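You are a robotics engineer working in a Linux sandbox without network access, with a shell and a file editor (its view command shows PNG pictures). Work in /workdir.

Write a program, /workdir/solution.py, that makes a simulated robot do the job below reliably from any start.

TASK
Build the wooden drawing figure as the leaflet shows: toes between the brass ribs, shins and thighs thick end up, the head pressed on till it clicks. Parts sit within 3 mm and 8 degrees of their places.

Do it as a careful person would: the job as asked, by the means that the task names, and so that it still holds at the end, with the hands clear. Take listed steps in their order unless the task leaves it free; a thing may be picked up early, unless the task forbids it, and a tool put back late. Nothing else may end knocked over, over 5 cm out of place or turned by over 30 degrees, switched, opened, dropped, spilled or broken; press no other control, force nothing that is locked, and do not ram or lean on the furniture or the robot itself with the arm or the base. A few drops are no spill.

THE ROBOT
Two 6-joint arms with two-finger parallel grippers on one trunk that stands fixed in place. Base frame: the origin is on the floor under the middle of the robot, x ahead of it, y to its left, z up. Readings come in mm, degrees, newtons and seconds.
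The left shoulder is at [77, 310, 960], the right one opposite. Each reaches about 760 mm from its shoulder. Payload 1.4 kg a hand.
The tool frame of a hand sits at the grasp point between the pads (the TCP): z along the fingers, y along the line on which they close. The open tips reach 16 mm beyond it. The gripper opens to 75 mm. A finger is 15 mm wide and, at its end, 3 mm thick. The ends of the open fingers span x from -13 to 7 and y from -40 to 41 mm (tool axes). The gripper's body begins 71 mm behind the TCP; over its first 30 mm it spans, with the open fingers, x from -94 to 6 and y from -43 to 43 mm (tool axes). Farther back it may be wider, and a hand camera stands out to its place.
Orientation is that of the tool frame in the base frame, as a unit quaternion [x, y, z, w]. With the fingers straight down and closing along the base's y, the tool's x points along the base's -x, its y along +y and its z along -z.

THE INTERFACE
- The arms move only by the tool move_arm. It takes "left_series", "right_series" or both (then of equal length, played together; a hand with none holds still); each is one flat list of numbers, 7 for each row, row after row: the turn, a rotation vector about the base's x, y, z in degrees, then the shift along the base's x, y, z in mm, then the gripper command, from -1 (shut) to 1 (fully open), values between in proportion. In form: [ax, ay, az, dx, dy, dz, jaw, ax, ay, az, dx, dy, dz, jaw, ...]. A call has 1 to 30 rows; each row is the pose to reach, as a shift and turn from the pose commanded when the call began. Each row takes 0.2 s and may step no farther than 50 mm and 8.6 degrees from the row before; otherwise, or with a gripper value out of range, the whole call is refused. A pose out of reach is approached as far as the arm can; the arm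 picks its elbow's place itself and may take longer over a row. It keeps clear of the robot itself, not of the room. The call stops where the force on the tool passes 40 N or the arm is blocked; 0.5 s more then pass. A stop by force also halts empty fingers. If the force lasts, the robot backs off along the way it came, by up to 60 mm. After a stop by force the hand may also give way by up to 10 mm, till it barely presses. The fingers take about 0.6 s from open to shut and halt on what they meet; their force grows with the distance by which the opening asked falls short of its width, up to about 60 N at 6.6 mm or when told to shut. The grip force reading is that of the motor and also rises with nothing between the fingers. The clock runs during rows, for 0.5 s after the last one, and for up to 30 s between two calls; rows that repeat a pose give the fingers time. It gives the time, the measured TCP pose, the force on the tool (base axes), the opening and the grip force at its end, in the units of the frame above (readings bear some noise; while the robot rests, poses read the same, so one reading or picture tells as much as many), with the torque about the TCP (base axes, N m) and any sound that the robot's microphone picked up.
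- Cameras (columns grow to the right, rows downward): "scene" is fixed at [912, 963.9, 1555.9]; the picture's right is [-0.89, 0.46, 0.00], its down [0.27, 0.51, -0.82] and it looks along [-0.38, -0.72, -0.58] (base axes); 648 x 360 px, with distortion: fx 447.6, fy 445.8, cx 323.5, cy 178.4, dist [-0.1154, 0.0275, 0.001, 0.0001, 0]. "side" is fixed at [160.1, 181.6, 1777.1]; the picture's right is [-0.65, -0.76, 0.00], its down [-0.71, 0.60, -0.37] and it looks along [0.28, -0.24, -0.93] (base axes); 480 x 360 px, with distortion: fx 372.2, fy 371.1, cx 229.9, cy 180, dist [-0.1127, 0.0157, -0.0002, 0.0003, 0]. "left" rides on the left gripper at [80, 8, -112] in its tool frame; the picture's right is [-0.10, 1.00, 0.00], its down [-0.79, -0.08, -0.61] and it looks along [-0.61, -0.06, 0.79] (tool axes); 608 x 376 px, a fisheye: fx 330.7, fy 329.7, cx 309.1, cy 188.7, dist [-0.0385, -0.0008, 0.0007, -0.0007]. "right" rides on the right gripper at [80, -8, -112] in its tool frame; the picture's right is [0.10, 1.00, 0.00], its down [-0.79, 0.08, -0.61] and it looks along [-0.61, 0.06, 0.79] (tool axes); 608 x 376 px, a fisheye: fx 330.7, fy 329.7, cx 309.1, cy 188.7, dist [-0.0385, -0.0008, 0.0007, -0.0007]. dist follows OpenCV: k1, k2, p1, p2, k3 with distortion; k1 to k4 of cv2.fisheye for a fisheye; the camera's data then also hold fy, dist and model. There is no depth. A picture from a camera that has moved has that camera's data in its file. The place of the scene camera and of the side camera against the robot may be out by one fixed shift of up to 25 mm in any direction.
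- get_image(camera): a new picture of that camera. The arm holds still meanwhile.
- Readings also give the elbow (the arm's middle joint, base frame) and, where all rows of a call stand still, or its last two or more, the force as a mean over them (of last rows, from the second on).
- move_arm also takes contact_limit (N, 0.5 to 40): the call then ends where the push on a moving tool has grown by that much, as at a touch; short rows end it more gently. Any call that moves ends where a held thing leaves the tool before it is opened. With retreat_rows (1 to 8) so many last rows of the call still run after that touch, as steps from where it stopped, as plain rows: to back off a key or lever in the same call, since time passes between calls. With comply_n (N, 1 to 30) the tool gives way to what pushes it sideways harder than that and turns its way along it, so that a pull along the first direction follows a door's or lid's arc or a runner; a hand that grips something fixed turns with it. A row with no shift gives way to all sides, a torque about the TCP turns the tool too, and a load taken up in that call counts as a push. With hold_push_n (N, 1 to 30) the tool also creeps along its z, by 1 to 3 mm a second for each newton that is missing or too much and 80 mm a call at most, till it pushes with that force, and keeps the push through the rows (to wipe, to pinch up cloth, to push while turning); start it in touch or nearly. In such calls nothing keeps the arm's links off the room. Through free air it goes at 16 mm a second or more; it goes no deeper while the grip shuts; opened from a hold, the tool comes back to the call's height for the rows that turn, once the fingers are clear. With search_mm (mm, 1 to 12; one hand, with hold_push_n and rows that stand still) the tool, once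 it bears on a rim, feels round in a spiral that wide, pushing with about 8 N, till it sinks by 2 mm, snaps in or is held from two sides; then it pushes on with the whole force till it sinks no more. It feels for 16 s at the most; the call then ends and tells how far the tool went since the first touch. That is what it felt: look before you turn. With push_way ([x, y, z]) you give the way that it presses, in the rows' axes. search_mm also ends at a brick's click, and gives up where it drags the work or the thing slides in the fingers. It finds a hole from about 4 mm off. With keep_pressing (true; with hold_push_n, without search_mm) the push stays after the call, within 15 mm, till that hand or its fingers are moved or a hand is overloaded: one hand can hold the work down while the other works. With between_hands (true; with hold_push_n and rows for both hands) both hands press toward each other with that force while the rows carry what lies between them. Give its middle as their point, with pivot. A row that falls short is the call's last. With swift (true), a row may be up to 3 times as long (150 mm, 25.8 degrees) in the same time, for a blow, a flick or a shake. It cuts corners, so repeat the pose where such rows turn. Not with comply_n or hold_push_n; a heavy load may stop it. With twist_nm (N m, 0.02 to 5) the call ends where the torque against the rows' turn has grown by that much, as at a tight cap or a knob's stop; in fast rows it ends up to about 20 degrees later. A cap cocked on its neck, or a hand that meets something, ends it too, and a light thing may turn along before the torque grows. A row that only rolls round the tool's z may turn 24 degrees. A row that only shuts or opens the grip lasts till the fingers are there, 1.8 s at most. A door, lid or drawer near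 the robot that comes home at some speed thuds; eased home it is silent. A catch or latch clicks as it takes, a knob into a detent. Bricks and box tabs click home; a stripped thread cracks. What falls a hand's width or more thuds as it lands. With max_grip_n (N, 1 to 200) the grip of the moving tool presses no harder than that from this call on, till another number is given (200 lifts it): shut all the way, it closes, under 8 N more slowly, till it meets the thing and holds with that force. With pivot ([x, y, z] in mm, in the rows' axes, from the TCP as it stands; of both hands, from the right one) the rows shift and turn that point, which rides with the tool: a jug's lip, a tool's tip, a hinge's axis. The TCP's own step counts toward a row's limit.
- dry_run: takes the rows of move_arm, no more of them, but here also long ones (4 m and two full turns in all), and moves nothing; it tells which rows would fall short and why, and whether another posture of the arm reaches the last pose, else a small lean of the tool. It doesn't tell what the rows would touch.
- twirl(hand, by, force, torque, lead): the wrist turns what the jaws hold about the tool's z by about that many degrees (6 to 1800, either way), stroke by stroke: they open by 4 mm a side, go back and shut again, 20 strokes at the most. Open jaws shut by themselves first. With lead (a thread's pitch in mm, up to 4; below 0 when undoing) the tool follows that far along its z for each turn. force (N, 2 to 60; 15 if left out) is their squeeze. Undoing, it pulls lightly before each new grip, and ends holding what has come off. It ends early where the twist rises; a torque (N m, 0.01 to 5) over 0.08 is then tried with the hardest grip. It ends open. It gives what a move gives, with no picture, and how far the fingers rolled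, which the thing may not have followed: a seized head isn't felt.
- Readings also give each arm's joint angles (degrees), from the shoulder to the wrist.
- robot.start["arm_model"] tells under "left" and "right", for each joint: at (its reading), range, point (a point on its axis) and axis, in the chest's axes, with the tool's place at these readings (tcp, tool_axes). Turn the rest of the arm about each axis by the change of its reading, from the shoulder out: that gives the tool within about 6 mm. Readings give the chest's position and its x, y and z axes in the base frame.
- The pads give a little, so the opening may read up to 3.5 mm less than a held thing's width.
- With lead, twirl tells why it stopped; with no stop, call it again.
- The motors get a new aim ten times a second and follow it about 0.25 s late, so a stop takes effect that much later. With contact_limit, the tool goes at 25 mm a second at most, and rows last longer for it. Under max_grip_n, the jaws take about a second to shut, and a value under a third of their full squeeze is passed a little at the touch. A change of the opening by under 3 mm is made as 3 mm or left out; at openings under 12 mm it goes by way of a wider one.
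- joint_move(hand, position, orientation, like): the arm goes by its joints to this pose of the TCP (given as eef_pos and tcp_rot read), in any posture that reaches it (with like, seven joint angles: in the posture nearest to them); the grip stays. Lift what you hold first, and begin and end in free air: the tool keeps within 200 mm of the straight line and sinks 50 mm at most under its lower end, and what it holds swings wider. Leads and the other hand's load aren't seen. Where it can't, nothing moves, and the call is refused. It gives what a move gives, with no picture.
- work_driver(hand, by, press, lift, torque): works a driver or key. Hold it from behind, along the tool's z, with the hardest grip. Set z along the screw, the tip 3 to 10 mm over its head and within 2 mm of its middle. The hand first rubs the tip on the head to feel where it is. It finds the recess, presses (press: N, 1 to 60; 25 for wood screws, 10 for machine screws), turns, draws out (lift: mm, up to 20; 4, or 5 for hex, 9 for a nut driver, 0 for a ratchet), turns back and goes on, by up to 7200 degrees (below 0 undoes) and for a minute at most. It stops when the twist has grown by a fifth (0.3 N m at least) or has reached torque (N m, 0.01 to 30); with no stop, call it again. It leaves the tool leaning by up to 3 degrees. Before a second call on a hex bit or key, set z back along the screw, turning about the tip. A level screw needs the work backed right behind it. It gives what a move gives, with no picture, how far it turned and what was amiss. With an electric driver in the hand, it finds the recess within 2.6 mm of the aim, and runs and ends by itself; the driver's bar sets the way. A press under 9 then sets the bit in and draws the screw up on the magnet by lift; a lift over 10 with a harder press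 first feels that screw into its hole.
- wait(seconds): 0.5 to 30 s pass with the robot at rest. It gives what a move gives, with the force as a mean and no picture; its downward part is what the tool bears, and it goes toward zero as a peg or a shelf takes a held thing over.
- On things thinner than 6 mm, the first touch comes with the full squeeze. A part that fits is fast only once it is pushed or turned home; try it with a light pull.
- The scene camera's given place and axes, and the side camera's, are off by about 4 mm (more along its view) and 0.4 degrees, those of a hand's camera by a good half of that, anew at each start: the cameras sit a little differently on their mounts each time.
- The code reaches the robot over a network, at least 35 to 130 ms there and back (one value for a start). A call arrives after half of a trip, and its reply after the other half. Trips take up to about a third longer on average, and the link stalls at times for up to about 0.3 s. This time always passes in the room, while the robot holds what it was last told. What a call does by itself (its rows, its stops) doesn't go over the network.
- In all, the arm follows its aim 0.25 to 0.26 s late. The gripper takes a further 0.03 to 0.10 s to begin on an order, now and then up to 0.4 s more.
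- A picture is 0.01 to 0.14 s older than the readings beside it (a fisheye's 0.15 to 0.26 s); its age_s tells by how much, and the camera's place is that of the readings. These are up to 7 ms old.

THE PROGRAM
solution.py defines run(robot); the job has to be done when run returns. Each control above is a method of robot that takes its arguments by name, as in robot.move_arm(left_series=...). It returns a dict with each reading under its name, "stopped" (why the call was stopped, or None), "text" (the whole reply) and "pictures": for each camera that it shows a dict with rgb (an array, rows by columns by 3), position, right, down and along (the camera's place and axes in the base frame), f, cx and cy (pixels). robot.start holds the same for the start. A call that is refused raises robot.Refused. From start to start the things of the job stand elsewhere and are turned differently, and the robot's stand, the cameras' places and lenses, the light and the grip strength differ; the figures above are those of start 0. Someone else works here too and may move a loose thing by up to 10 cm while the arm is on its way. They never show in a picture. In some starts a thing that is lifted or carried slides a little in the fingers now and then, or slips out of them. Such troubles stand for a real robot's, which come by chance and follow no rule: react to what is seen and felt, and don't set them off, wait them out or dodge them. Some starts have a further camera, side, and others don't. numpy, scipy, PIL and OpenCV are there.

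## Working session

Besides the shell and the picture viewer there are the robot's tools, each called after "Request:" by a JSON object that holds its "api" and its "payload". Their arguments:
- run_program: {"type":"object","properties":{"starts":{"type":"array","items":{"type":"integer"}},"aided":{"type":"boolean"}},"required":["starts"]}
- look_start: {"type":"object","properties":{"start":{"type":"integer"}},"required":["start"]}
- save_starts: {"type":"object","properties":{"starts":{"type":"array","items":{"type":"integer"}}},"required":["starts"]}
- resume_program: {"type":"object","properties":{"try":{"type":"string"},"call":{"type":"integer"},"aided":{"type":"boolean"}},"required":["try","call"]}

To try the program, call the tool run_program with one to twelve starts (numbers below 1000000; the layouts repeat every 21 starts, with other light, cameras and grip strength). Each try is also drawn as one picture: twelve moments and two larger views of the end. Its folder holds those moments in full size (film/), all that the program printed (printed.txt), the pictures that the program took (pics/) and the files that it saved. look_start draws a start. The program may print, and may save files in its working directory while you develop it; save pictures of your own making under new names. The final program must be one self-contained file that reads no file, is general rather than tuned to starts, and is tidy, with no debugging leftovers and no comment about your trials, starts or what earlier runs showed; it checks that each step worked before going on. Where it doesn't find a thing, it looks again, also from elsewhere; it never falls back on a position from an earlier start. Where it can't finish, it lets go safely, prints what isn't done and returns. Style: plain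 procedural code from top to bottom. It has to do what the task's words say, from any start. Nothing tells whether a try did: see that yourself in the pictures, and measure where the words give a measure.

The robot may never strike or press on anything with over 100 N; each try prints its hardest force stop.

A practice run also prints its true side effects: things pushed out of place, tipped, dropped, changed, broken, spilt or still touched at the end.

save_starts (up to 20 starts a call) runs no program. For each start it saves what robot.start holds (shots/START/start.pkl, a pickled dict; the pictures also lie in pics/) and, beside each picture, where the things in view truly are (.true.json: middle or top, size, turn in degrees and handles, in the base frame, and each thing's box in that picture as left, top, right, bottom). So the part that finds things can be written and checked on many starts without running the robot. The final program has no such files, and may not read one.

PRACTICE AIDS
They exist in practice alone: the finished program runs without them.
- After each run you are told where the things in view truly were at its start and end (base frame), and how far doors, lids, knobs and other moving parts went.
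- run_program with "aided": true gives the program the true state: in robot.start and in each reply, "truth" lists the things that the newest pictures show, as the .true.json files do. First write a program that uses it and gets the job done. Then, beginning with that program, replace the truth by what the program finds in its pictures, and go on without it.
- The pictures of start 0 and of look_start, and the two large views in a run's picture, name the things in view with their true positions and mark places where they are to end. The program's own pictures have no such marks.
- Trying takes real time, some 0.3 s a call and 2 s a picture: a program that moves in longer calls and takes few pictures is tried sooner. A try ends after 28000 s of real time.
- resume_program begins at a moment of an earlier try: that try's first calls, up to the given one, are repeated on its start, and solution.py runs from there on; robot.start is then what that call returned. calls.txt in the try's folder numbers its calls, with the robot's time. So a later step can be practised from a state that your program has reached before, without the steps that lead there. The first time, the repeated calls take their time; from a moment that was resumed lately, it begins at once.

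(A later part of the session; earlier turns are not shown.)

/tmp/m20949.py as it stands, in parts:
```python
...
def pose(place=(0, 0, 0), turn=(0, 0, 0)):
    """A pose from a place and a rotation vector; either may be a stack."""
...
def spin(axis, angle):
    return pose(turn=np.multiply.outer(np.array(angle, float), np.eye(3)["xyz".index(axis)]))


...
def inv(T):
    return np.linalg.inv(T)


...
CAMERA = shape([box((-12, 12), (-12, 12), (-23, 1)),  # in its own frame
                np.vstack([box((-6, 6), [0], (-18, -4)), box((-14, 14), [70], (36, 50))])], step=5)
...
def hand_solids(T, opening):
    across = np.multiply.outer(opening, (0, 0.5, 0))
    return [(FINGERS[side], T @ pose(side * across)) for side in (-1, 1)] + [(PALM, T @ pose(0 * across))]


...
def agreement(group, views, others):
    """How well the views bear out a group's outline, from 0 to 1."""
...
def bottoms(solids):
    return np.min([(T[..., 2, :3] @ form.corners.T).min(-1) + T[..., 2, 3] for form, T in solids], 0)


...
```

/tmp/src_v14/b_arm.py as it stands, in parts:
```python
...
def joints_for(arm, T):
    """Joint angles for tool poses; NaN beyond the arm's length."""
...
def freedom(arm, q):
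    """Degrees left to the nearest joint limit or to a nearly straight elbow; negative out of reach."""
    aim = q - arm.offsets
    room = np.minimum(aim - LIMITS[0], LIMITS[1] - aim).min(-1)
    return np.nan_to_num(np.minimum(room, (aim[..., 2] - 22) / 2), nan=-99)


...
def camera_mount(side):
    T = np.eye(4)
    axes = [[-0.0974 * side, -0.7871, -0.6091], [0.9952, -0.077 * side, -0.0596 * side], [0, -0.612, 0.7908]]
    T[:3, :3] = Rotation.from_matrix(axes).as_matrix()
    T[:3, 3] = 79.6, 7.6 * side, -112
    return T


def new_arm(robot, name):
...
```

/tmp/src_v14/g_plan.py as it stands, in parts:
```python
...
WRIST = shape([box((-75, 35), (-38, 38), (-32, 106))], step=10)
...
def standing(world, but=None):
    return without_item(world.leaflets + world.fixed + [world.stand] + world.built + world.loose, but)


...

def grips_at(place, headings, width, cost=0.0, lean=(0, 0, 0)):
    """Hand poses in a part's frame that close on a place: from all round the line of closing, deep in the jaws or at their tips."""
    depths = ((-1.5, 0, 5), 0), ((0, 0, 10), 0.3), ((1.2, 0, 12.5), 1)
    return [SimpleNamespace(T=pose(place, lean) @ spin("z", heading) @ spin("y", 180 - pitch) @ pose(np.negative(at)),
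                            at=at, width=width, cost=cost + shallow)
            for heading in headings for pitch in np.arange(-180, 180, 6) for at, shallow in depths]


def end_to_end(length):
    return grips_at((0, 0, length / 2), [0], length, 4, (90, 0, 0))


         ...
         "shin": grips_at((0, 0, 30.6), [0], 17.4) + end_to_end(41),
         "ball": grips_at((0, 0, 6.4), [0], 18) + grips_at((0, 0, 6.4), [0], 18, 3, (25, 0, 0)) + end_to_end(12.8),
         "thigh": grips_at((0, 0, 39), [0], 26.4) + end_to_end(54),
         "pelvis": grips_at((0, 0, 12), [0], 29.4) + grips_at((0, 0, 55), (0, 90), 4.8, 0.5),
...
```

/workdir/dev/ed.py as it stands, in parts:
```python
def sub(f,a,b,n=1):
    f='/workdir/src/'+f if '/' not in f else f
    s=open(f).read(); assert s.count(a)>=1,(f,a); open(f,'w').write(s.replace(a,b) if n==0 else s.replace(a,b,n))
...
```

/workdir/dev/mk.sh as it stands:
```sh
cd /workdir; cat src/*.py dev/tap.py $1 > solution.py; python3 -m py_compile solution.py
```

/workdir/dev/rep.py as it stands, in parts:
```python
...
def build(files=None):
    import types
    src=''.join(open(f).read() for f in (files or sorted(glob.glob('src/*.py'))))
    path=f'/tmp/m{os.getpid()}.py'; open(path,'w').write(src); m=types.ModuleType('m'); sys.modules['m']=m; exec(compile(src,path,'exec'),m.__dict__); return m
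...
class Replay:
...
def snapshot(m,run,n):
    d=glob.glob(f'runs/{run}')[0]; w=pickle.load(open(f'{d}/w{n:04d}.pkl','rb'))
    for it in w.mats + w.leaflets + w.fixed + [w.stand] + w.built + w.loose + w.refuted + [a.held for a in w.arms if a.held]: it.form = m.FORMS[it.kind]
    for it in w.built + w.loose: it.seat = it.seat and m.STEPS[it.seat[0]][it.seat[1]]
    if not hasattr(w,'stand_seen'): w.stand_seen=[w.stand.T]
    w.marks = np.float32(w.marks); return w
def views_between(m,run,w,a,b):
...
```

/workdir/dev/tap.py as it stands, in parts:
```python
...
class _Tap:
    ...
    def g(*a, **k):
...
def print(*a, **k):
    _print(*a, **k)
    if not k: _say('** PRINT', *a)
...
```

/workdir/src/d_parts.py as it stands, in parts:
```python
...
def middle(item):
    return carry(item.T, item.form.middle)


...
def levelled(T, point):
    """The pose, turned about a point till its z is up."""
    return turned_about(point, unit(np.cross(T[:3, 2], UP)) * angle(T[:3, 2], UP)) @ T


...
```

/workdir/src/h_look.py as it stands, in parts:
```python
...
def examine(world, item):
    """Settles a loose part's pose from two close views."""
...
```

```bash
cd /workdir; grep -n "CAMERA\b" src/*.py | cut -c1-200; grep -n "mount" src/[abc]*.py | cut -c1-200; grep -n "def hand_solids" -B12 -A8 src/*.py | cut -c1-200; grep -n "def freedom" -A10 src/b_arm.py; python3 - <<'E'
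import sys; sys.path[:0]=['dev']
from rep import *
m=build()
for d in sorted(glob.glob('runs/04[567]*')):
    fs=sorted(glob.glob(d+'/w*.pkl'))
    if not fs: continue
    w=snapshot(m,d[5:],int(fs[0][-8:-4])); R=Replay(d[5:])
    a=[m.new_arm(R,n) for n in ('left','right')] if 0 else None
    s=R.start; out=[]
    for n in ('left','right'):
        from scipy.spatial.transform import Rotation as Ro
        out.append(Ro.from_quat(s[n+'_tcp_rot']).inv().apply(np.array(s['pictures'][n]['position'])-s[n+'_eef_pos']).round(1))
    print(d,*out,*[x.mount[:3,3].round(1) for x in w.arms])
E
```

```text
src/c_survey.py:13:CAMERA = shape([box((-12, 12), (-12, 12), (-23, 1)),  # in its own frame
src/g_plan.py:14:    return hand_solids(frames[6], opening) + [(CAMERA, frames[6] @ arm.mount), (WRIST, frames[3]), (FOREARM, frames[2])]
src/g_plan.py:225:    solids = hand_solids(hands, 30) + [(CAMERA, hands @ arm.mount)]
src/h_look.py:100:    return as_things(hand_solids(hand_pose(arm), arm.width) + [(CAMERA, hand_pose(arm) @ arm.mount)], 1) if arm.held else []
src/b_arm.py:89:def camera_mount(side):
src/b_arm.py:102:                          opening=75.0, held=None, gripped=0.0, way_out=None, came_by=[], astray=False, mount=camera_mount(side))
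src/c_survey.py:29:    T[:3, :3] = axes @ camera_mount(arm.side)[:3, :3].T
src/c_survey.py:42:    view.T = view.hand @ view.arm.mount
src/c_survey.py:49:    far = carry(view.arm.mount, 400 * bearings(view, pixels).reshape(-1, 3))
src/c_survey.py:52:        hidden |= hidden_by(form, carry(inv(T), far), carry(inv(T), view.arm.mount[:3, 3]), 3)
src/c_survey.py:56:def find_mount(arm, views):
src/c_survey.py:58:    lens = SimpleNamespace(T=arm.mount, f=views[0].f, centre=views[0].centre, dist=views[0].dist)
src/c_survey.py:69:    arm.mount = pose(-shift) @ arm.mount
src/c_survey.py:113:        find_mount(arm, [view for view in views if view.arm is arm])
src/c_survey.py:117:    fixings = [(arm.base, arm.mount) for arm in arms]
src/c_survey.py:121:        for arm, (base, mount), own in zip(arms, fixings, x[:36].reshape(2, 18)):
src/c_survey.py:122:            arm.offsets, arm.flex, arm.mount, arm.base = own[:6], FLEX + own[6:12], pose(turn=own[12:15]) @ mount, pose(own[15:]) @ base
src/c_survey.py-7-    stations = [box(xs, (0, side * thick), [z]) for z, xs, thick in sections]
src/c_survey.py-8-    return shape([np.vstack(stations[:3]), np.vstack(stations[2:])], step=3, crisp=False)
src/c_survey.py-9-
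src/c_survey.py-10-
src/c_survey.py-11-FINGERS = {side: finger(side) for side in (-1, 1)}
src/c_survey.py-12-PALM = shape([box((-100, 9), (-48, 48), (-90, -58)), lathe((-190, 32), (-90, 32), at=(-44, 0, 0), sides=8)], step=6)
src/c_survey.py-13-CAMERA = shape([box((-12, 12), (-12, 12), (-23, 1)),  # in its own frame
src/c_survey.py-14-                np.vstack([box((-6, 6), [0], (-18, -4)), box((-14, 14), [70], (36, 50))])], step=5)
src/c_survey.py-15-FINGER_RIM = np.array([(-34.9, 0, -28.7), (-22.7, 0, -8.7), (-11.4, 0, 7.3), (-3.7, 0, 14.8), (4.7, 0.3, 16),
src/c_survey.py-16-                       (5.7, 2.6, 17), (5.7, 5.3, 3.3), (5.7, 7.2, -8.7), (5.7, 13.5, -24.7)])
src/c_survey.py-17-
src/c_survey.py-18-
src/c_survey.py:19:def hand_solids(T, opening):
src/c_survey.py-20-    across = np.multiply.outer(opening, (0, 0.5, 0))
src/c_survey.py-21-    return [(FINGERS[side], T @ pose(side * across)) for side in (-1, 1)] + [(PALM, T @ pose(0 * across))]
src/c_survey.py-22-
src/c_survey.py-23-
src/c_survey.py-24-def photograph(arm):
src/c_survey.py-25-    take_readings(arm, arm.robot.wait(seconds=0.5))
src/c_survey.py-26-    picture = arm.robot.get_image(camera=arm.name)["pictures"][arm.name]
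src/c_survey.py-27-    T = tool(arm.nominal, arm.read)
77:def freedom(arm, q):
78-    """Degrees left to the nearest joint limit or to a nearly straight elbow; negative out of reach."""
79-    aim = q - arm.offsets
80-    room = np.minimum(aim - LIMITS[0], LIMITS[1] - aim).min(-1)
81-    return np.nan_to_num(np.minimum(room, (aim[..., 2] - 22) / 2), nan=-99)
82-
83-
84-def take_readings(arm, reply):
85-    T = pose(reply[arm.name + "_eef_pos"], Rotation.from_quat(reply[arm.name + "_tcp_rot"]).as_rotvec(degrees=True))
86-    arm.read, arm.width, arm.reply = joints_for(arm.nominal, T), reply[arm.name + "_width"], reply
87-
runs/045_start63 [  80.5    8.  -112.1] [  78.4   -7.5 -111.3] [  77.8    7.8 -113.1] [  80.    -8.6 -113.7]
runs/045_start68 [  79.     7.9 -112.4] [  80.4   -8.9 -111.5] [  83.8    6.3 -113.4] [  79.1   -7.5 -111. ]
runs/045_start70 [  78.9    7.9 -112.1] [  80.1   -8.3 -111.7] [  82.     7.5 -114.2] [  82.1  -10.7 -110.8]
runs/045_start72 [  79.4    7.3 -112.2] [  80.4   -7.6 -111.9] [  78.9   10.1 -112.7] [  79.6   -8.7 -114. ]
runs/045_start73 [  79.     7.4 -112.5] [  80.2   -7.3 -111.7] [  79.3   10.  -112.1] [  79.6   -8.1 -112.3]
runs/045_start77 [  78.7    7.8 -112.4] [  80.5   -8.9 -111.7] [  77.3    7.2 -108.3] [  78.    -5.6 -109.5]
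runs/046_start65 [  79.2    8.2 -112.2] [  79.8   -8.7 -111.7] [  79.     8.1 -110.6] [  83.1  -10.2 -114.3]
runs/046_start66 [  79.9    8.3 -112.2] [  78.2   -7.5 -111.4] [  80.2    9.1 -109.9] [  78.4   -7.  -113.2]
runs/046_start69 [  80.1    7.2 -112. ] [  79.5   -6.7 -111.7] [  82.5    9.2 -112.4] [  80.2   -8.7 -109.3]
runs/046_start75 [  79.     8.1 -112.5] [  78.7   -9.2 -111.5] [  77.7   10.3 -112.9] [  83.8   -8.3 -116.1]
runs/046_start78 [  79.9    7.5 -112.4] [  79.8   -6.1 -111.5] [  80.4    7.8 -109.7] [  81.3   -7.6 -113. ]
runs/046_start93 [  79.3    8.2 -112.1] [  79.9   -9.4 -111. ] [  80.8    8.2 -111. ] [  76.    -8.5 -110.3]
runs/047_start71 [  79.5    8.3 -112.4] [  78.6   -8.3 -111.7] [  82.8   10.4 -116. ] [  81.1   -7.2 -110.6]
runs/047_start80 [  79.7    7.1 -112.5] [  79.6   -6.6 -111.4] [  83.1    7.2 -113.2] [  81.3   -6.3 -110.4]
runs/047_start82 [  79.5    8.1 -112.4] [  79.2   -8.8 -111.6] [  81.5    5.8 -109.6] [  79.7   -7.3 -108.8]
runs/047_start83 [  79.     8.4 -112.4] [  79.7   -9.3 -111.5] [  80.7    8.5 -111.7] [  76.4   -7.2 -107.3]
runs/047_start86 [  79.9    7.8 -112.1] [  79.    -6.6 -111.7] [  78.7    6.6 -112. ] [  79.1   -7.6 -112.8]
runs/047_start87 [  79.7    7.6 -112.3] [  80.8   -6.6 -110.5] [  80.5    7.7 -113.5] [  78.9   -6.1 -114.8]
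runs/047_start99 [  79.     7.4 -112.2] [  80.6   -8.5 -111.6] [  77.6    7.8 -109.2] [  79.1   -6.  -109.2]
```

```bash
cd /workdir; sed -n 1,30p src/b_arm.py | cut -c1-200; sed -n 86,167p src/b_arm.py; cat > dev/fb3.py <<'E'
import sys; sys.path[:0]=['dev']
from rep import *
m=build(); globals().update({k:v for k,v in vars(m).items() if not k.startswith('__')})
for run,n in (('047_start82',660),('040_start19',710)):
    w=snapshot(m,run,n if '82' in run else 704 if os.path.exists('runs/040_start19/w0704.pkl') else int([f for f in sorted(glob.glob('runs/040_start19/w*')) if int(f[-8:-4])>699][0][-8:-4])); it=[i for i in w.loose if i.kind=='ball'][0]; arm=w.arms[0]
    it.T=levelled(it.T,middle(it)); print(run)
    for at in ((0,0,10),(1.2,0,12.5)):
      for pitch in range(42,58,2):
        H=it.T@spin('z',np.arange(0,360,3))@pose((0,0,6.4))@spin('y',180-pitch)@pose(np.negative(at))
        f=freedom(arm,joints_for(arm,H)); k=f.argmax(); H=H[k:k+1]
        print(at,pitch,f[k].round(1),joints_for(arm,H).round(),'fingers',(bottoms(hand_solids(H,30)[:2])-w.table).round(1),'cam',(bottoms([(CAMERA,H@arm.mount)])-w.table).round(1),(bottoms([(CAMERA,H@camera_mount(arm.side))])-w.table).round(1))
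E
python3 dev/fb3.py
```

```text
# ---------------------------------------------------------------- the arms: kinematics and servo

CHAIN = [((0, 0, 0), "z"), ((20, 0, 0), "y"), ((0, 0, 264), "y"), ((-60, 0, 245), "y"), ((0, 0, 73.9), "x"), ((0, 0, 0), "z")]
TOOL = np.array([44, 0, 166.0])
LIMITS = np.array([(-148, -45, 2, -88, -88, -118), (148, 118, 175, 88, 88, 118)])
FRICTION = np.array([0.17, 0.38, 0.58, 0.78, 0.45, 0.35])  # degrees by which a joint trails its aim
DRAG = np.array([0, 0.055, 0, 0, 0, 0])  # what each N m of load adds to that, either way
SAG = np.array([0, -0.02, 0, 0, 0, 0])  # and one way
PLAY = np.array([0.12, 0, 0, 0, 0.08, 0.04])  # degrees of backlash that the motors don't read
NEAR_ENOUGH = np.array([0.07, 0.05, 0.08, 0.1, 0.2, 0.5])  # degrees of error for which a joint isn't moved
FLEX = np.array([0, 0.04, 0.03, 0.39, 0.75, 0])  # degrees for each N m of load that the motors don't read
GIVE = np.degrees(1 / np.array([80, 80, 80, 10, 10, 10]))  # degrees for each N m by which the motors give way


def links(arm, q):
    """The frame after each joint, then the tool's."""
    frames = [arm.base]
    for k, (offset, axis) in enumerate(CHAIN):
        frames.append(frames[-1] @ pose(offset) @ spin(axis, q[..., k]))
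    return frames[1:] + [frames[-1] @ pose(TOOL)]


def tool(arm, q):
    return links(arm, q)[-1]


def joints_for(arm, T):
    """Joint angles for tool poses; NaN beyond the arm's length."""
    arm.read, arm.width, arm.reply = joints_for(arm.nominal, T), reply[arm.name + "_width"], reply


def camera_mount(side):
    T = np.eye(4)
    axes = [[-0.0974 * side, -0.7871, -0.6091], [0.9952, -0.077 * side, -0.0596 * side], [0, -0.612, 0.7908]]
    T[:3, :3] = Rotation.from_matrix(axes).as_matrix()
    T[:3, 3] = 79.6, 7.6 * side, -112
    return T


def new_arm(robot, name):
    side = 1 if name == "left" else -1
    chest = pose(robot.start["chest position"], Rotation.from_matrix(np.transpose(robot.start["chest axes"])).as_rotvec(degrees=True))
    arm = SimpleNamespace(robot=robot, name=name, side=side, base=chest @ pose((*robot.start["arm_model"][name]["point"][0][:2], 0)),
                          offsets=np.zeros(6), flex=FLEX, way=np.zeros(6), surplus=np.zeros(6), friction=np.array([FRICTION, FRICTION]),
                          opening=75.0, held=None, gripped=0.0, way_out=None, came_by=[], astray=False, mount=camera_mount(side))
    arm.nominal = SimpleNamespace(base=arm.base)
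    take_readings(arm, robot.start)
    arm.aim = arm.read
    return arm


def in_steps(arm, path, pace, turn=6):
    """The joint path, divided so that no step moves the tool farther than pace or turns it by more than turn."""
    steps = [path[0]]
    for a, b in zip(path, path[1:]):
        poses = tool(arm, np.linspace(a, b, 9))
        size = np.maximum(norm(np.diff(poses[:, :3, 3], axis=0)) / pace, norm(turn_of(poses[1:] @ inv(poses[:-1]))) / turn).max()
        steps += list(np.linspace(a, b, int(8 * size) + 2)[1:])
    return np.array(steps)


def send(arm, aims, **options):
    """Plays joint aims as rows. Tells whether all were played."""
    aims = in_steps(arm.nominal, [arm.aim, *aims], 46, 8)[1:]
    for first in range(0, len(aims), 30):
        start, poses = tool(arm.nominal, arm.aim), tool(arm.nominal, aims[first:first + 30])
        rows = np.c_[turn_of(poses @ inv(start)), poses[:, :3, 3] - start[:3, 3], np.full(len(poses), arm.opening / 37.5 - 1)]
        take_readings(arm, arm.robot.move_arm(**{arm.name + "_series": rows.ravel().tolist()}, **options))
        if arm.reply["stopped"] or "short by" in arm.reply["text"]:
            arm.aim, arm.astray = arm.read, True
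            return False
        arm.aim = aims[first:first + 30][-1]
    return True


def regain_aim(arm):
    """After a stop the commanded pose is only roughly known: commands a known one, if the robot allows that here."""
    T = tool(arm.nominal, arm.read)
    with suppress(arm.robot.Refused):
        reply = arm.robot.joint_move(hand=arm.name, position=T[:3, 3].tolist(), like=arm.reply[arm.name + "_joint angles"],
                                     orientation=Rotation.from_matrix(T[:3, :3]).as_quat().tolist())
        arm.aim, arm.astray = arm.read, False
        take_readings(arm, reply)


def trail(arm, way, load):
    return way * (np.where(way > 0, *arm.friction) + DRAG * np.abs(load)) + SAG * load


def follow(arm, path, pace=32, free=True):
    """Moves through true joint angles, leading each joint by its friction; slow moves in free air learn what that is.
    Tells whether the arm got there."""
    path, aims, before = in_steps(arm, [joints_now(arm), *path], pace), [], arm.read
    resting = np.ptp(path, axis=0) < NEAR_ENOUGH
    for change, wanted, load in zip(np.diff(path, axis=0) * ~resting, as_read(arm, path[1:]), loads(arm, path[1:])):
        way = np.where(np.abs(change) > 0.015, np.sign(change), arm.way)
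        arm.way, arm.surplus = way, arm.surplus * (way == arm.way) * np.exp(-np.abs(change) / 6)
        lead = trail(arm, way, load) + arm.surplus
        aims += [wanted + PLAY * way + lead] if aims else [before + 0.7 * lead, wanted + PLAY * way + lead]
    done = send(arm, np.where(resting, arm.aim, aims + aims[-1:] * 2))
    surplus = np.clip(arm.aim - arm.read - trail(arm, way, load), -0.5, 0.5) * (done and free and pace <= 10)
    lesson = 0.15 * surplus * (way * (arm.read - before) > 0.15)
    arm.friction, arm.surplus = arm.friction + way * lesson * [way > 0, way < 0], surplus - lesson
    return done


def bear_down(arm, rest, point, forces):
    """Pushes straight down at a point with these forces in turn, from the joint aims with which the hand rests there."""
    torques = -np.outer(forces, np.degrees(levers(links(arm, joints_now(arm)), point)[:, 2]) / 1000)
    return send(arm, rest + torques * (GIVE + FLEX))
047_start82
(0, 0, 10) 42 -99.0 [[-18.  nan  nan  nan -10. -12.]] fingers [-2.1] cam [28.] [31.1]
(0, 0, 10) 44 -99.0 [[-19.  nan  nan  nan -10. -11.]] fingers [-2.1] cam [23.] [26.1]
(0, 0, 10) 46 -99.0 [[-19.  nan  nan  nan -11. -11.]] fingers [-2.1] cam [18.] [21.]
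(0, 0, 10) 48 -99.0 [[-19.  nan  nan  nan -11. -11.]] fingers [-2.1] cam [13.] [16.]
(0, 0, 10) 50 -99.0 [[-19.  nan  nan  nan -12. -11.]] fingers [-2.1] cam [8.] [10.9]
(0, 0, 10) 52 0.5 [[-16.  91.  23.  15.   2.   1.]] fingers [-2.] cam [2.9] [5.9]
(0, 0, 10) 54 5.7 [[-16.  86.  33.   7.   2.   1.]] fingers [-2.] cam [-2.9] [0.2]
(0, 0, 10) 56 8.9 [[-17.  84.  40.   1.  -1.  -1.]] fingers [-1.9] cam [-8.8] [-5.7]
(1.2, 0, 12.5) 42 -99.0 [[-18.  nan  nan  nan -10. -12.]] fingers [0.6] cam [30.6] [33.7]
(1.2, 0, 12.5) 44 -99.0 [[-19.  nan  nan  nan -10. -12.]] fingers [0.5] cam [25.6] [28.7]
(1.2, 0, 12.5) 46 -99.0 [[-19.  nan  nan  nan -11. -11.]] fingers [0.5] cam [20.6] [23.6]
(1.2, 0, 12.5) 48 -99.0 [[-19.  nan  nan  nan -11. -11.]] fingers [0.5] cam [15.5] [18.6]
(1.2, 0, 12.5) 50 -99.0 [[-19.  nan  nan  nan -12. -11.]] fingers [0.5] cam [10.5] [13.5]
(1.2, 0, 12.5) 52 2.1 [[-16.  89.  26.  14.   2.   1.]] fingers [0.5] cam [5.4] [8.4]
(1.2, 0, 12.5) 54 6.7 [[-16.  85.  35.   7.   2.   1.]] fingers [0.5] cam [-0.5] [2.6]
(1.2, 0, 12.5) 56 9.7 [[-17.  83.  41.   1.  -1.  -1.]] fingers [0.5] cam [-6.4] [-3.3]
040_start19
(0, 0, 10) 42 -99.0 [[-20.  nan  nan  nan -17. -20.]] fingers [-2.3] cam [31.5] [30.8]
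(0, 0, 10) 44 -99.0 [[-20.  nan  nan  nan -18. -20.]] fingers [-2.3] cam [26.6] [25.8]
(0, 0, 10) 46 -99.0 [[-20.  nan  nan  nan -18. -19.]] fingers [-2.3] cam [21.7] [20.8]
(0, 0, 10) 48 -99.0 [[-20.  nan  nan  nan -19. -19.]] fingers [-2.3] cam [16.8] [15.8]
(0, 0, 10) 50 -99.0 [[-21.  nan  nan  nan -20. -18.]] fingers [-2.3] cam [11.9] [10.7]
(0, 0, 10) 52 -1.8 [[-17.  93.  18.  18.   1.   1.]] fingers [-2.3] cam [7.] [5.7]
(0, 0, 10) 54 4.9 [[-17.  87.  32.   8.   1.   1.]] fingers [-2.2] cam [1.3] [-0.1]
(0, 0, 10) 56 8.2 [[-16.  85.  39.   2.   1.   0.]] fingers [-2.2] cam [-4.5] [-5.9]
(1.2, 0, 12.5) 42 -99.0 [[-20.  nan  nan  nan -17. -20.]] fingers [0.4] cam [34.2] [33.5]
(1.2, 0, 12.5) 44 -99.0 [[-20.  nan  nan  nan -18. -20.]] fingers [0.3] cam [29.3] [28.5]
(1.2, 0, 12.5) 46 -99.0 [[-20.  nan  nan  nan -18. -19.]] fingers [0.3] cam [24.3] [23.4]
(1.2, 0, 12.5) 48 -99.0 [[-20.  nan  nan  nan -19. -19.]] fingers [0.3] cam [19.4] [18.3]
(1.2, 0, 12.5) 50 -99.0 [[-21.  nan  nan  nan -20. -18.]] fingers [0.2] cam [14.4] [13.2]
(1.2, 0, 12.5) 52 0.7 [[-17.  90.  23.  15.   1.   1.]] fingers [0.2] cam [9.5] [8.1]
(1.2, 0, 12.5) 54 5.9 [[-17.  86.  34.   7.   1.   1.]] fingers [0.2] cam [3.7] [2.4]
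(1.2, 0, 12.5) 56 9.1 [[-16.  84.  40.   1.   1.   1.]] fingers [0.2] cam [-2.1] [-3.6]
```

```bash
cd /workdir; python3 - <<'E'
import sys; sys.path[:0]=['dev']
from ed import *
sub('g_plan.py','def grips_at(place, headings, width, cost=0.0, lean=(0, 0, 0)):','def grips_at(place, headings, width, cost=0.0, lean=(0, 0, 0), pitches=range(-180, 180, 6)):')
sub('g_plan.py','for heading in headings for pitch in np.arange(-180, 180, 6) for at, shallow in depths]','for heading in headings for pitch in pitches for at, shallow in depths]')
sub('g_plan.py','''grips_at((0, 0, 6.4), [0], 18, 3, (25, 0, 0)) + end_to_end(12.8),''','''grips_at((0, 0, 6.4), [0], 18, 3, (25, 0, 0)) + end_to_end(12.8)
         + grips_at((0, 0, 6.4), [0], 18, 2, pitches=np.arange(45, 60, 0.5)),  # far off, few slants keep the camera off the table''')
sub('g_plan.py','[(CAMERA, frames[6] @ arm.mount), (WRIST','[(CAMERA, frames[6] @ arm.housing), (WRIST')
sub('g_plan.py','[(CAMERA, hands @ arm.mount)]','[(CAMERA, hands @ arm.housing)]')
sub('b_arm.py','''astray=False, mount=camera_mount(side))
    arm.nominal = SimpleNamespace(base=arm.base)''','''astray=False, mount=camera_mount(side))
    arm.nominal, arm.housing = SimpleNamespace(base=arm.base), arm.mount''')
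sub('dev/rep.py',"    w.marks = np.float32(w.marks); return w","    for a in w.arms: a.housing=m.camera_mount(a.side)\n    w.marks = np.float32(w.marks); return w")
E
grep -n "arm.mount\|\.mount" src/*.py | cut -c1-170; grep -n "mount\|arms" dev/tap.py | head; time python3 dev/fb.py; cat > dev/ex87.py <<'E'
import sys; sys.path[:0]=['dev']
from rep import *
m=build(); globals().update({k:v for k,v in vars(m).items() if not k.startswith('__')})
w=snapshot(m,'047_start87',746); V=views_between(m,'047_start87',w,747,754); print(len(V))
it=[i for i in w.loose if i.kind=='head'][0]; print(middle(it),it.T[:3,2])
m.park=lambda *a:None; m.look_twice=lambda *a,**k:V
f0=m.fit
def fit2(g,*a,**k):
    r=f0(g,*a,**k); print(middle(g[0][0]),g[0][0].T[:3,2],agreement(g[0],r,standing(w))); return r
m.fit=fit2
m.examine(w,it)
E
python3 dev/ex87.py
```

```text
src/b_arm.py:103:    arm.nominal, arm.housing = SimpleNamespace(base=arm.base), arm.mount
src/c_survey.py:42:    view.T = view.hand @ view.arm.mount
src/c_survey.py:49:    far = carry(view.arm.mount, 400 * bearings(view, pixels).reshape(-1, 3))
src/c_survey.py:52:        hidden |= hidden_by(form, carry(inv(T), far), carry(inv(T), view.arm.mount[:3, 3]), 3)
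src/c_survey.py:58:    lens = SimpleNamespace(T=arm.mount, f=views[0].f, centre=views[0].centre, dist=views[0].dist)
src/c_survey.py:69:    arm.mount = pose(-shift) @ arm.mount
src/c_survey.py:117:    fixings = [(arm.base, arm.mount) for arm in arms]
src/c_survey.py:122:            arm.offsets, arm.flex, arm.mount, arm.base = own[:6], FLEX + own[6:12], pose(turn=own[12:15]) @ mount, pose(own[15:]) @ base
src/h_look.py:100:    return as_things(hand_solids(hand_pose(arm), arm.width) + [(CAMERA, hand_pose(arm) @ arm.mount)], 1) if arm.held else []
src/h_look.py:111:    eyes = np.vstack([(tool(arm, q) @ arm.mount)[:, :3, 3], *[view.T[:3, 3] for view in views]])
55:    held = [a.held for a in world.arms if a.held]
62:    memo = {id(a.robot): None for a in world.arms}
64:    for a in world.arms: memo[id(a.reply)] = None
68:    for it in world.loose + world.built + world.refuted + [a.held for a in world.arms if a.held]: memo[id(getattr(it, 'views', 0))] = None
108:    for it in w.mats + w.leaflets + w.fixed + [w.stand] + w.built + w.loose + [a.held for a in w.arms if a.held]: it.form = FORMS[it.kind]
112:    for a in w.arms: a.robot = robot; a.reply = robot.start
0 all None
0 alone ('ball', 'left', np.float64(6.5), 18, array([716., 104., 736.]), array([ 0.76, -0.25, -0.59]), array([510., 247., 745.]), array([ 0.7 , -0.4 , -0.59]))
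0 noleaf None
0 nothing ('ball', 'left', np.float64(6.5), 18, array([716., 104., 736.]), array([ 0.76, -0.25, -0.59]), array([510., 247., 745.]), array([ 0.7 , -0.4 , -0.59]))
0 no head None
0 no pelvis ('ball', 'left', np.float64(6.5), 18, array([716., 104., 736.]), array([ 0.76, -0.25, -0.59]), array([510., 247., 745.]), array([ 0.7 , -0.4 , -0.59]))
3 all None
3 alone ('ball', 'left', np.float64(8.2), 18, array([716., 104., 736.]), array([ 0.76, -0.25, -0.59]), array([545., 230., 745.]), array([ 0.8 ,  0.  , -0.59]))
3 noleaf None
3 nothing ('ball', 'left', np.float64(6.7), 18, array([716., 104., 736.]), array([ 0.76, -0.25, -0.6 ]), array([439., -99., 745.]), array([ 0.56, -0.56, -0.6 ]))
3 no head None
3 no pelvis ('ball', 'left', np.float64(6.6), 18, array([716., 104., 736.]), array([ 0.76, -0.25, -0.59]), array([545., 230., 745.]), array([ 0.8 ,  0.  , -0.59]))
left 40 2381 2441 [24.86] [[ 0.94 -0.31 -0.1 ]] steepest -0.615661475343715
left 25 2243 2305 [23.92] [[ 0.94 -0.31 -0.1 ]] steepest -0.615661475343715
left 0 1963 2019 [22.15] [[ 0.97 -0.14 -0.19]] steepest -0.615661475343715
right 40 0 0 [-99.] [[-0.  0. -1.]] steepest None
right 25 0 0 [-99.] [[-0.  0. -1.]] steepest None
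right 0 0 0 [-99.] [[-0.  0. -1.]] steepest None
('pelvis', 'left', np.float64(1.4), 4.8, array([657., 140., 778.]), array([ 0.81,  0.1 , -0.58]), array([549., 242., 787.]), array([ 0.81, -0.  , -0.59]))
2
[290.55 -96.   737.01] [-0.28  0.96  0.01]
[279.44 -97.77 739.05] [ 0.23 -0.97 -0.05] 0.5360004937164126
[278.83 -97.1  739.53] [-0.28  0.96  0.02] 0.6622956940134752
real	0m22.613s
user	0m36.659s
sys	0m0.304s
```

```bash
cd /workdir; sed -i 's/\[(CAMERA, hand_pose(arm) @ arm.mount)\]/[(CAMERA, hand_pose(arm) @ arm.mount)]/' src/h_look.py; sh dev/mk.sh; cat src/f_find.py; sed -n 24,55p src/c_survey.py; free -m; nproc
```

```text
# ---------------------------------------------------------------- finding everything on the table

def table_grid(step):
    return np.dstack(np.meshgrid(np.arange(170, 1000, step), np.arange(-850, 851, step), indexing="ij")).astype(float)


def mosaic(views, step, height, picture):
    """A map of the table: the mean over the views of picture(view, the cells' pixels), near views counting more."""
    grid, total, weights = table_grid(step), 0, 0.1
    points = np.dstack([grid, np.broadcast_to(height, grid.shape[:2])])
    for view in views:
        local = np.float32(carry(inv(view.T), points))
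        pixels = through_lens(view, local)
        weight = (cv2.erode(sample(view.free, pixels), np.ones((3, 3))) * (300 / norm(local)) ** 2)[..., None]
        total, weights = total + weight * np.atleast_3d(picture(view, pixels)), weights + weight
    return np.float32(total / weights)


def flat_edges(views, step, height):
    return mosaic(views, step, height, lambda view, pixels: edge_field(sample(view.tones, pixels)))


def peaks(heights, apart, count):
    """Row and column of a map's highest peaks."""
    found = np.argwhere(heights == ndimage.maximum_filter(heights, apart))
    return found[np.argsort(-heights[tuple(found.T)])[:count]]


def footprints(kind, edges, height, yaws):
    """Poses on the table in which a big thing's lowest edges best fit the table's map of edges (4 mm a cell)."""
    form, scores = FORMS[kind], []
    low = (form.points[:, 2] == 0) & (np.abs(form.points[:, :2] / form.corners[:, :2].max(0)) > 0.7).any(1)
    reach = int(form.radius / 4) + 3
    for T in spin("z", yaws):
        kernel, along = np.zeros((2 * reach + 1,) * 2, complex), carry(T, form.along[low]) @ (1, 1j, 0)
        np.add.at(kernel, tuple(np.round(carry(T, form.points[low])[:, :2].T / 4).astype(int) + reach), np.conj(along) ** 2 / np.abs(along))
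        scores.append(blurred(cv2.filter2D(edges[..., 0], -1, kernel.real) + cv2.filter2D(edges[..., 1], -1, kernel.imag), 1))
    best = tuple(peaks(np.max(scores, 0), 7, 100).T)
    return pose(np.c_[table_grid(4)[best], np.full(len(best[0]), height)]) @ spin("z", yaws[np.argmax(scores, 0)[best]])


def find_pair(kind, poses, views):
    """The two things of a kind, from poses near which they may stand."""
    views, found = without(views, []), []
    for _ in range(2):
        item = thing(kind, search(kind, poses, views, 5, (0.4, 0.4, 1.5), keep=2))
        fit([[item]], views, doubt=(10, 10, 10, 1.5, 1.5, 5), drift=3, spreads=(5, 3, 2, 1.5, 1))
        poses = poses[norm(poses[:, :2, 3] - item.T[:2, 3]) > 1.3 * item.form.radius]
        found.append(item)
    return found


def stood_at(height, items):
    return [thing(item.kind, pose((*item.T[:2, 3], height), heading_of(item.T) * UP)) for item in items]


def level(arms, views):
    """Finds the mats and moves each shoulder so that its camera sees them level and in the same places. Gives the mats."""
    height = max(np.arange(660, 830, 5), key=lambda z: (flat_edges(views, 10, z) ** 2).sum())
    mats = find_pair("mat", footprints("mat", flat_edges(views, 4, height), height - 8, np.arange(0, 180, 3))[:15], views)
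    around = pose(lattice(np.arange(-40, 41, 8), np.arange(-32, 33, 8), np.arange(-16, 17, 8)))
    for first in (True, False):
        mats = stood_at(mats[0].T[2, 3], mats)
        for arm in arms:
            own = [view for view in views if view.arm is arm]
            seen = [thing("mat", search("mat", around @ mat.T, without(own, []), 3, (0.4, 0.4, 1)) if first else mat.T) for mat in mats]
            fit([[mat] for mat in seen] if first else [seen], own, doubt=(10, 10, 10, 1, 1, 1), spreads=(4, 3, 2, 1.5, 1, 1))
            here, there = [np.vstack([carry(mat.T, mat.form.corners) for mat in pair]) for pair in (seen, mats)]
            turn = Rotation.align_vectors(there - there.mean(0), here - here.mean(0))[0].as_rotvec(degrees=True)
            change = turned_about(here.mean(0), turn, there.mean(0) - here.mean(0))
            arm.base = change @ arm.base
            for view in own:
                view.T, view.hand = change @ view.T, change @ view.hand
        fit([[mat] for mat in mats], views, doubt=(10, 10, 0.1, 0.01, 0.01, 1), spreads=(6, 4, 3, 2, 1.5, 1, 1))
    return mats


def find_leaflets(world, views):
    poses = footprints("leaflet", flat_edges(views, 4, world.table), world.table, np.arange(-45, 46, 3))
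    poses = poses[poses[:, 0, 3] > min(mat.T[0, 3] for mat in world.mats) + 100]
    leaflets = stood_at(world.table, find_pair("leaflet", np.vstack([poses, poses @ spin("z", 180)]), views))
    fit([[leaflet] for leaflet in leaflets], views, doubt=(10, 10, 0.1, 0.01, 0.01, 1), drift=1, spreads=(4, 3, 2, 1.5, 1))
    return leaflets


def find_stand(world, views):
    """Finds the stand; what is on it goes along. It counts as moved only where it clearly fits better."""
    views, poses = without(views, []), footprints("stand", flat_edges(views, 4, world.table + 12), world.table, np.zeros(1))[:6]
    poses = (poses[:, None] @ spin("z", np.arange(0, 180, 6))).reshape(-1, 4, 4)
    stand = thing("stand", search("stand", poses, views, 3, (0.3, 0.3, 4)))
    group = [world.stand] + [item for item in world.built + world.loose if item.seat]
    fit([[stand]], views, doubt=(5, 5, 5, 0.5, 0.5, 5), drift=0.7)
    turns = heading_of(world.stand.T) - heading_of(stand.T) + np.arange(-60, 61, 3) if world.built else np.array([0, 180])
    changes = stand.T @ spin("z", turns) @ inv(world.stand.T)
    scores = evidence("ribs", changes @ world.stand.T, views, 0.8)
    scores = scores + sum(evidence(item.kind, changes @ item.T, views, 0.8) for item in group[1:])
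    moved = [thing(item.kind, changes[scores.argmax()] @ item.T) for item in group]
    fit([moved], views, doubt=(3, 3, 3, 0.5, 0.5, 3), drift=0.7)
    if agreement(moved, views, []) > 1.15 * agreement(group, views, []):
        for item, found in zip(group, moved):
            item.T = found.T
        world.stand_seen = [world.stand.T]


def surface(world, places):
    """The height of the table, the mat or the stand's plate under each place."""
    points = np.insert(places[..., :2], 2, world.table + 4, -1)
    on_mat = np.any([distance_to(mat.form, carry(inv(mat.T), points)) < 0 for mat in world.mats], 0)
    return world.table + np.where(norm((points - world.stand.T[:3, 3])[..., :2]) < 63, 17.5, 9 * on_mat)


def standing_out(world, views):
    """A map, 2 mm a cell, of where something small differs from its surroundings."""
    def contrast(view, pixels):
        return sample(np.clip(norm(view.tones - tones(cv2.medianBlur(view.rgb, 51))) / 0.25 - 0.2, 0, 1), pixels)

    grid = table_grid(2)
    marks, out = mosaic(views, 2, surface(world, grid) + 6, contrast)[..., 0], norm(grid - world.stand.T[:2, 3])
    for leaflet in [leaflet for leaflet in world.leaflets if leaflet.T[0, 0] > 0 or not world.setbacks]:
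        marks[distance_to(leaflet.form, (grid - leaflet.T[:2, 3]) @ leaflet.T[:2, :3] * (1, 1, 0) + UP) < 3] = 0
    return marks * ((out > 68) | (out < 58) & (world.setbacks > 0))


def disc(cells):
    return cv2.getStructuringElement(cv2.MORPH_ELLIPSE, (cells, cells))


def blobs(world, size):
    marks = cv2.morphologyEx(world.marks, cv2.MORPH_OPEN, disc(7))
    spots = table_grid(2)[tuple(peaks(blurred(marks, size / 2) - 0.6 * blurred(marks, 1.5 * size) - (marks < 0.2), 7, 300).T)]
    spots = spots[spots[:, 0] < max(leaflet.T[0, 3] for leaflet in world.leaflets)][:50]
    return np.c_[spots, surface(world, spots)]


def best_views(views, point, count):
    """The views that show a point largest."""
    ranked = sorted(views, key=lambda view: norm(view.T[:3, 3] - point))
    return [view for view in ranked if sample(view.free, project(view, point + 10 * np.eye(3))).all()][:count]


def on_floor(form, turns):
    """Poses of a shape, turned in these ways, with its lowest point at the height 0 and its middle above the origin."""
    return pose(np.c_[-carry(turns, form.middle)[:, :2], -carry(turns, form.corners)[..., 2].min(1)]) @ turns


@cache
def lying(kind):
    yaws = np.arange(0, 360, 6 if kind == "arm" else 18)
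    turns = [spin("z", yaws if any(tilt) or kind not in ROUND else [0]) @ pose(turn=tilt) for tilt in RESTS[kind]]
    return on_floor(FORMS[kind], np.vstack(turns))


def overlap(a, b):
    """How deep two things seem to be in each other."""
    return -min(distance_to(p.form, carry(inv(p.T) @ q.T, np.vstack([q.form.cloud, q.form.middle]))).min() for p, q in ((a, b), (b, a)))


def lowest(item):
    return carry(item.T, item.form.corners)[:, 2].min()


def resting(world, kind, place, steps):
    """Poses in which a part may rest at these steps from a place, grouped by how it is turned."""
    levels = np.unique(surface(world, place[:2] + lattice((-12, 12), (-12, 12))))
    places = lattice(place[0] + steps, place[1] + steps, levels)
    return pose(places) @ lying(kind)[:, None]


def find_parts(world, views, kinds, known):
    """Tries each kind of part at each blob and where such a part was before, and keeps the best fits that don't overlap."""
    views, candidates, found = without(views, world.mats + known), [], []
    for kind in sorted(set(kinds)):
        size, reach, step = (10, 15, 5) if kind in ("arm", "foot") else (10, 18, 6) if kind in BASES else (5, 6, 3)
        steps, lengthwise = np.arange(-reach, reach + 1, step), raised(np.eye(4), (-30, 0, 30) if kind == "arm" else [0])[:, None, None]
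        before = [item for item in world.loose if item.kind == kind] + (world.fixed if kind in RACKS else [])
        spots = [(item.T[:3, 3], item.T @ spin("z", [[0], [180]])) for item in before]
        spots += [(spot, np.vstack(resting(world, kind, spot, steps) @ lengthwise)) for spot in blobs(world, size)]
        spots = [(poses, near, 3 + sum(view.f[0] / norm(view.T[:3, 3] - spot) for view in near))
                 for spot, poses in spots if len(near := best_views(views, spot, 8)) > 3]
        rough = [evidence(kind, poses.reshape(-1, 4, 4), near[:5], 2).max() / scale for poses, near, scale in spots]
        for k in np.argsort(rough)[::-1][:10 + 5 * (kinds.count(kind) + min(world.setbacks, 3))]:
            poses, near, scale = spots[k]
            item = thing(kind, search(kind, poses, near, 2, 2 if kind in RACKS else 9, keep=6))
            if world.table - 5 < lowest(item) < max(surface(world, middle(item)), world.table + 9) + 5:
                doubts = sum(other.kind == kind and norm(middle(other) - middle(item)) < 12 for other in world.refuted)
                candidates.append((evidence(kind, item.T[None], near, 0.8)[0] / scale * 0.5 ** doubts, item))
    for score, item in sorted(candidates, key=lambda entry: -entry[0]):
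        item.score = score
        if score > 0 and all(overlap(item, other) < 2.5 for other in found + known):
            found.append(item)
    return found


def take_stock(world, views):
    """Finds the stand, the rack and the parts that are still on the table."""
    find_stand(world, views[len(views) // 2:])
    world.marks, stuck = standing_out(world, views), [item for item in world.loose if item.seat]
    placed, known = [item.kind for item in world.built + stuck + in_hands(world)], world.leaflets + [world.stand] + world.built + stuck
    kinds = [kind for kind in set(KIT) for _ in range(KIT.count(kind) - placed.count(kind))]
    found = find_parts(world, views, [kind for kind in kinds if kind != "arm"] + list(RACKS[:kinds.count("arm") + 1]), known)
    racks = [item for item in found if item.kind in RACKS][:1]
    world.fixed = [thing("holder", rack.T) for rack in racks] or world.fixed
    arms = [thing("arm", rack.T @ T) for rack in racks for T in ON_RACK[:RACKS.index(rack.kind)]]
    found = arms + found + find_parts(world, views, ["arm"] * (kinds.count("arm") - len(arms)), known + world.fixed + arms)
    world.loose = stuck
    for kind in sorted(set(kinds)):
        world.loose += [item for item in found if item.kind == kind][:kinds.count(kind)]
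def photograph(arm):
    take_readings(arm, arm.robot.wait(seconds=0.5))
    picture = arm.robot.get_image(camera=arm.name)["pictures"][arm.name]
    T = tool(arm.nominal, arm.read)
    axes = Rotation.from_matrix(np.transpose([picture[k] for k in ("right", "down", "along")])).as_matrix()
    T[:3, :3] = axes @ camera_mount(arm.side)[:3, :3].T
    shades = tones(picture["rgb"])
    view = SimpleNamespace(arm=arm, read=joints_for(arm.nominal, T), slack=-PLAY * arm.way, width=arm.width, rgb=picture["rgb"],
                           tones=shades, edges=edge_field(shades), fields={}, known=[], other_hand=[], dist=picture["dist"],
                           f=np.array([picture["f"], picture["fy"]]), centre=np.array([picture["cx"], picture["cy"]]))
    place_view(view)
    view.free = open_pixels(view)
    return view


def place_view(view, jitter=0):
    view.joints = view.read + bend(view.arm, view.read) + view.slack + jitter
    view.hand = tool(view.arm, view.joints)
    view.T = view.hand @ view.arm.mount


def open_pixels(view):
    """The mask of the pixels that the camera's own hand leaves free."""
    height, width = view.rgb.shape[:2]
    pixels = np.stack(np.meshgrid(np.arange(1.5, width, 4), np.arange(1.5, height, 4)), -1)
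    far = carry(view.arm.mount, 400 * bearings(view, pixels).reshape(-1, 3))
    hidden = (norm(pixels - view.centre) > 325).ravel()
    for form, T in hand_solids(np.eye(4), view.width):
        hidden |= hidden_by(form, carry(inv(T), far), carry(inv(T), view.arm.mount[:3, 3]), 3)
    return cv2.resize(np.uint8(~hidden).reshape(pixels.shape[:2]), (width, height), interpolation=cv2.INTER_NEAREST)


               total        used        free      shared  buff/cache   available
Mem:            3984         394        3207          13         636        3590
Swap:              0           0           0
2
```

```bash
cd /workdir; rm -rf /tmp/src_v15; cp -r src /tmp/src_v15; sh dev/mk.sh; python3 -c "import solution"; awk 'length>140' src/*.py | head; df -h /workdir | tail -1
```

```text
/dev/vda        252G   17G   65G  21% /
```

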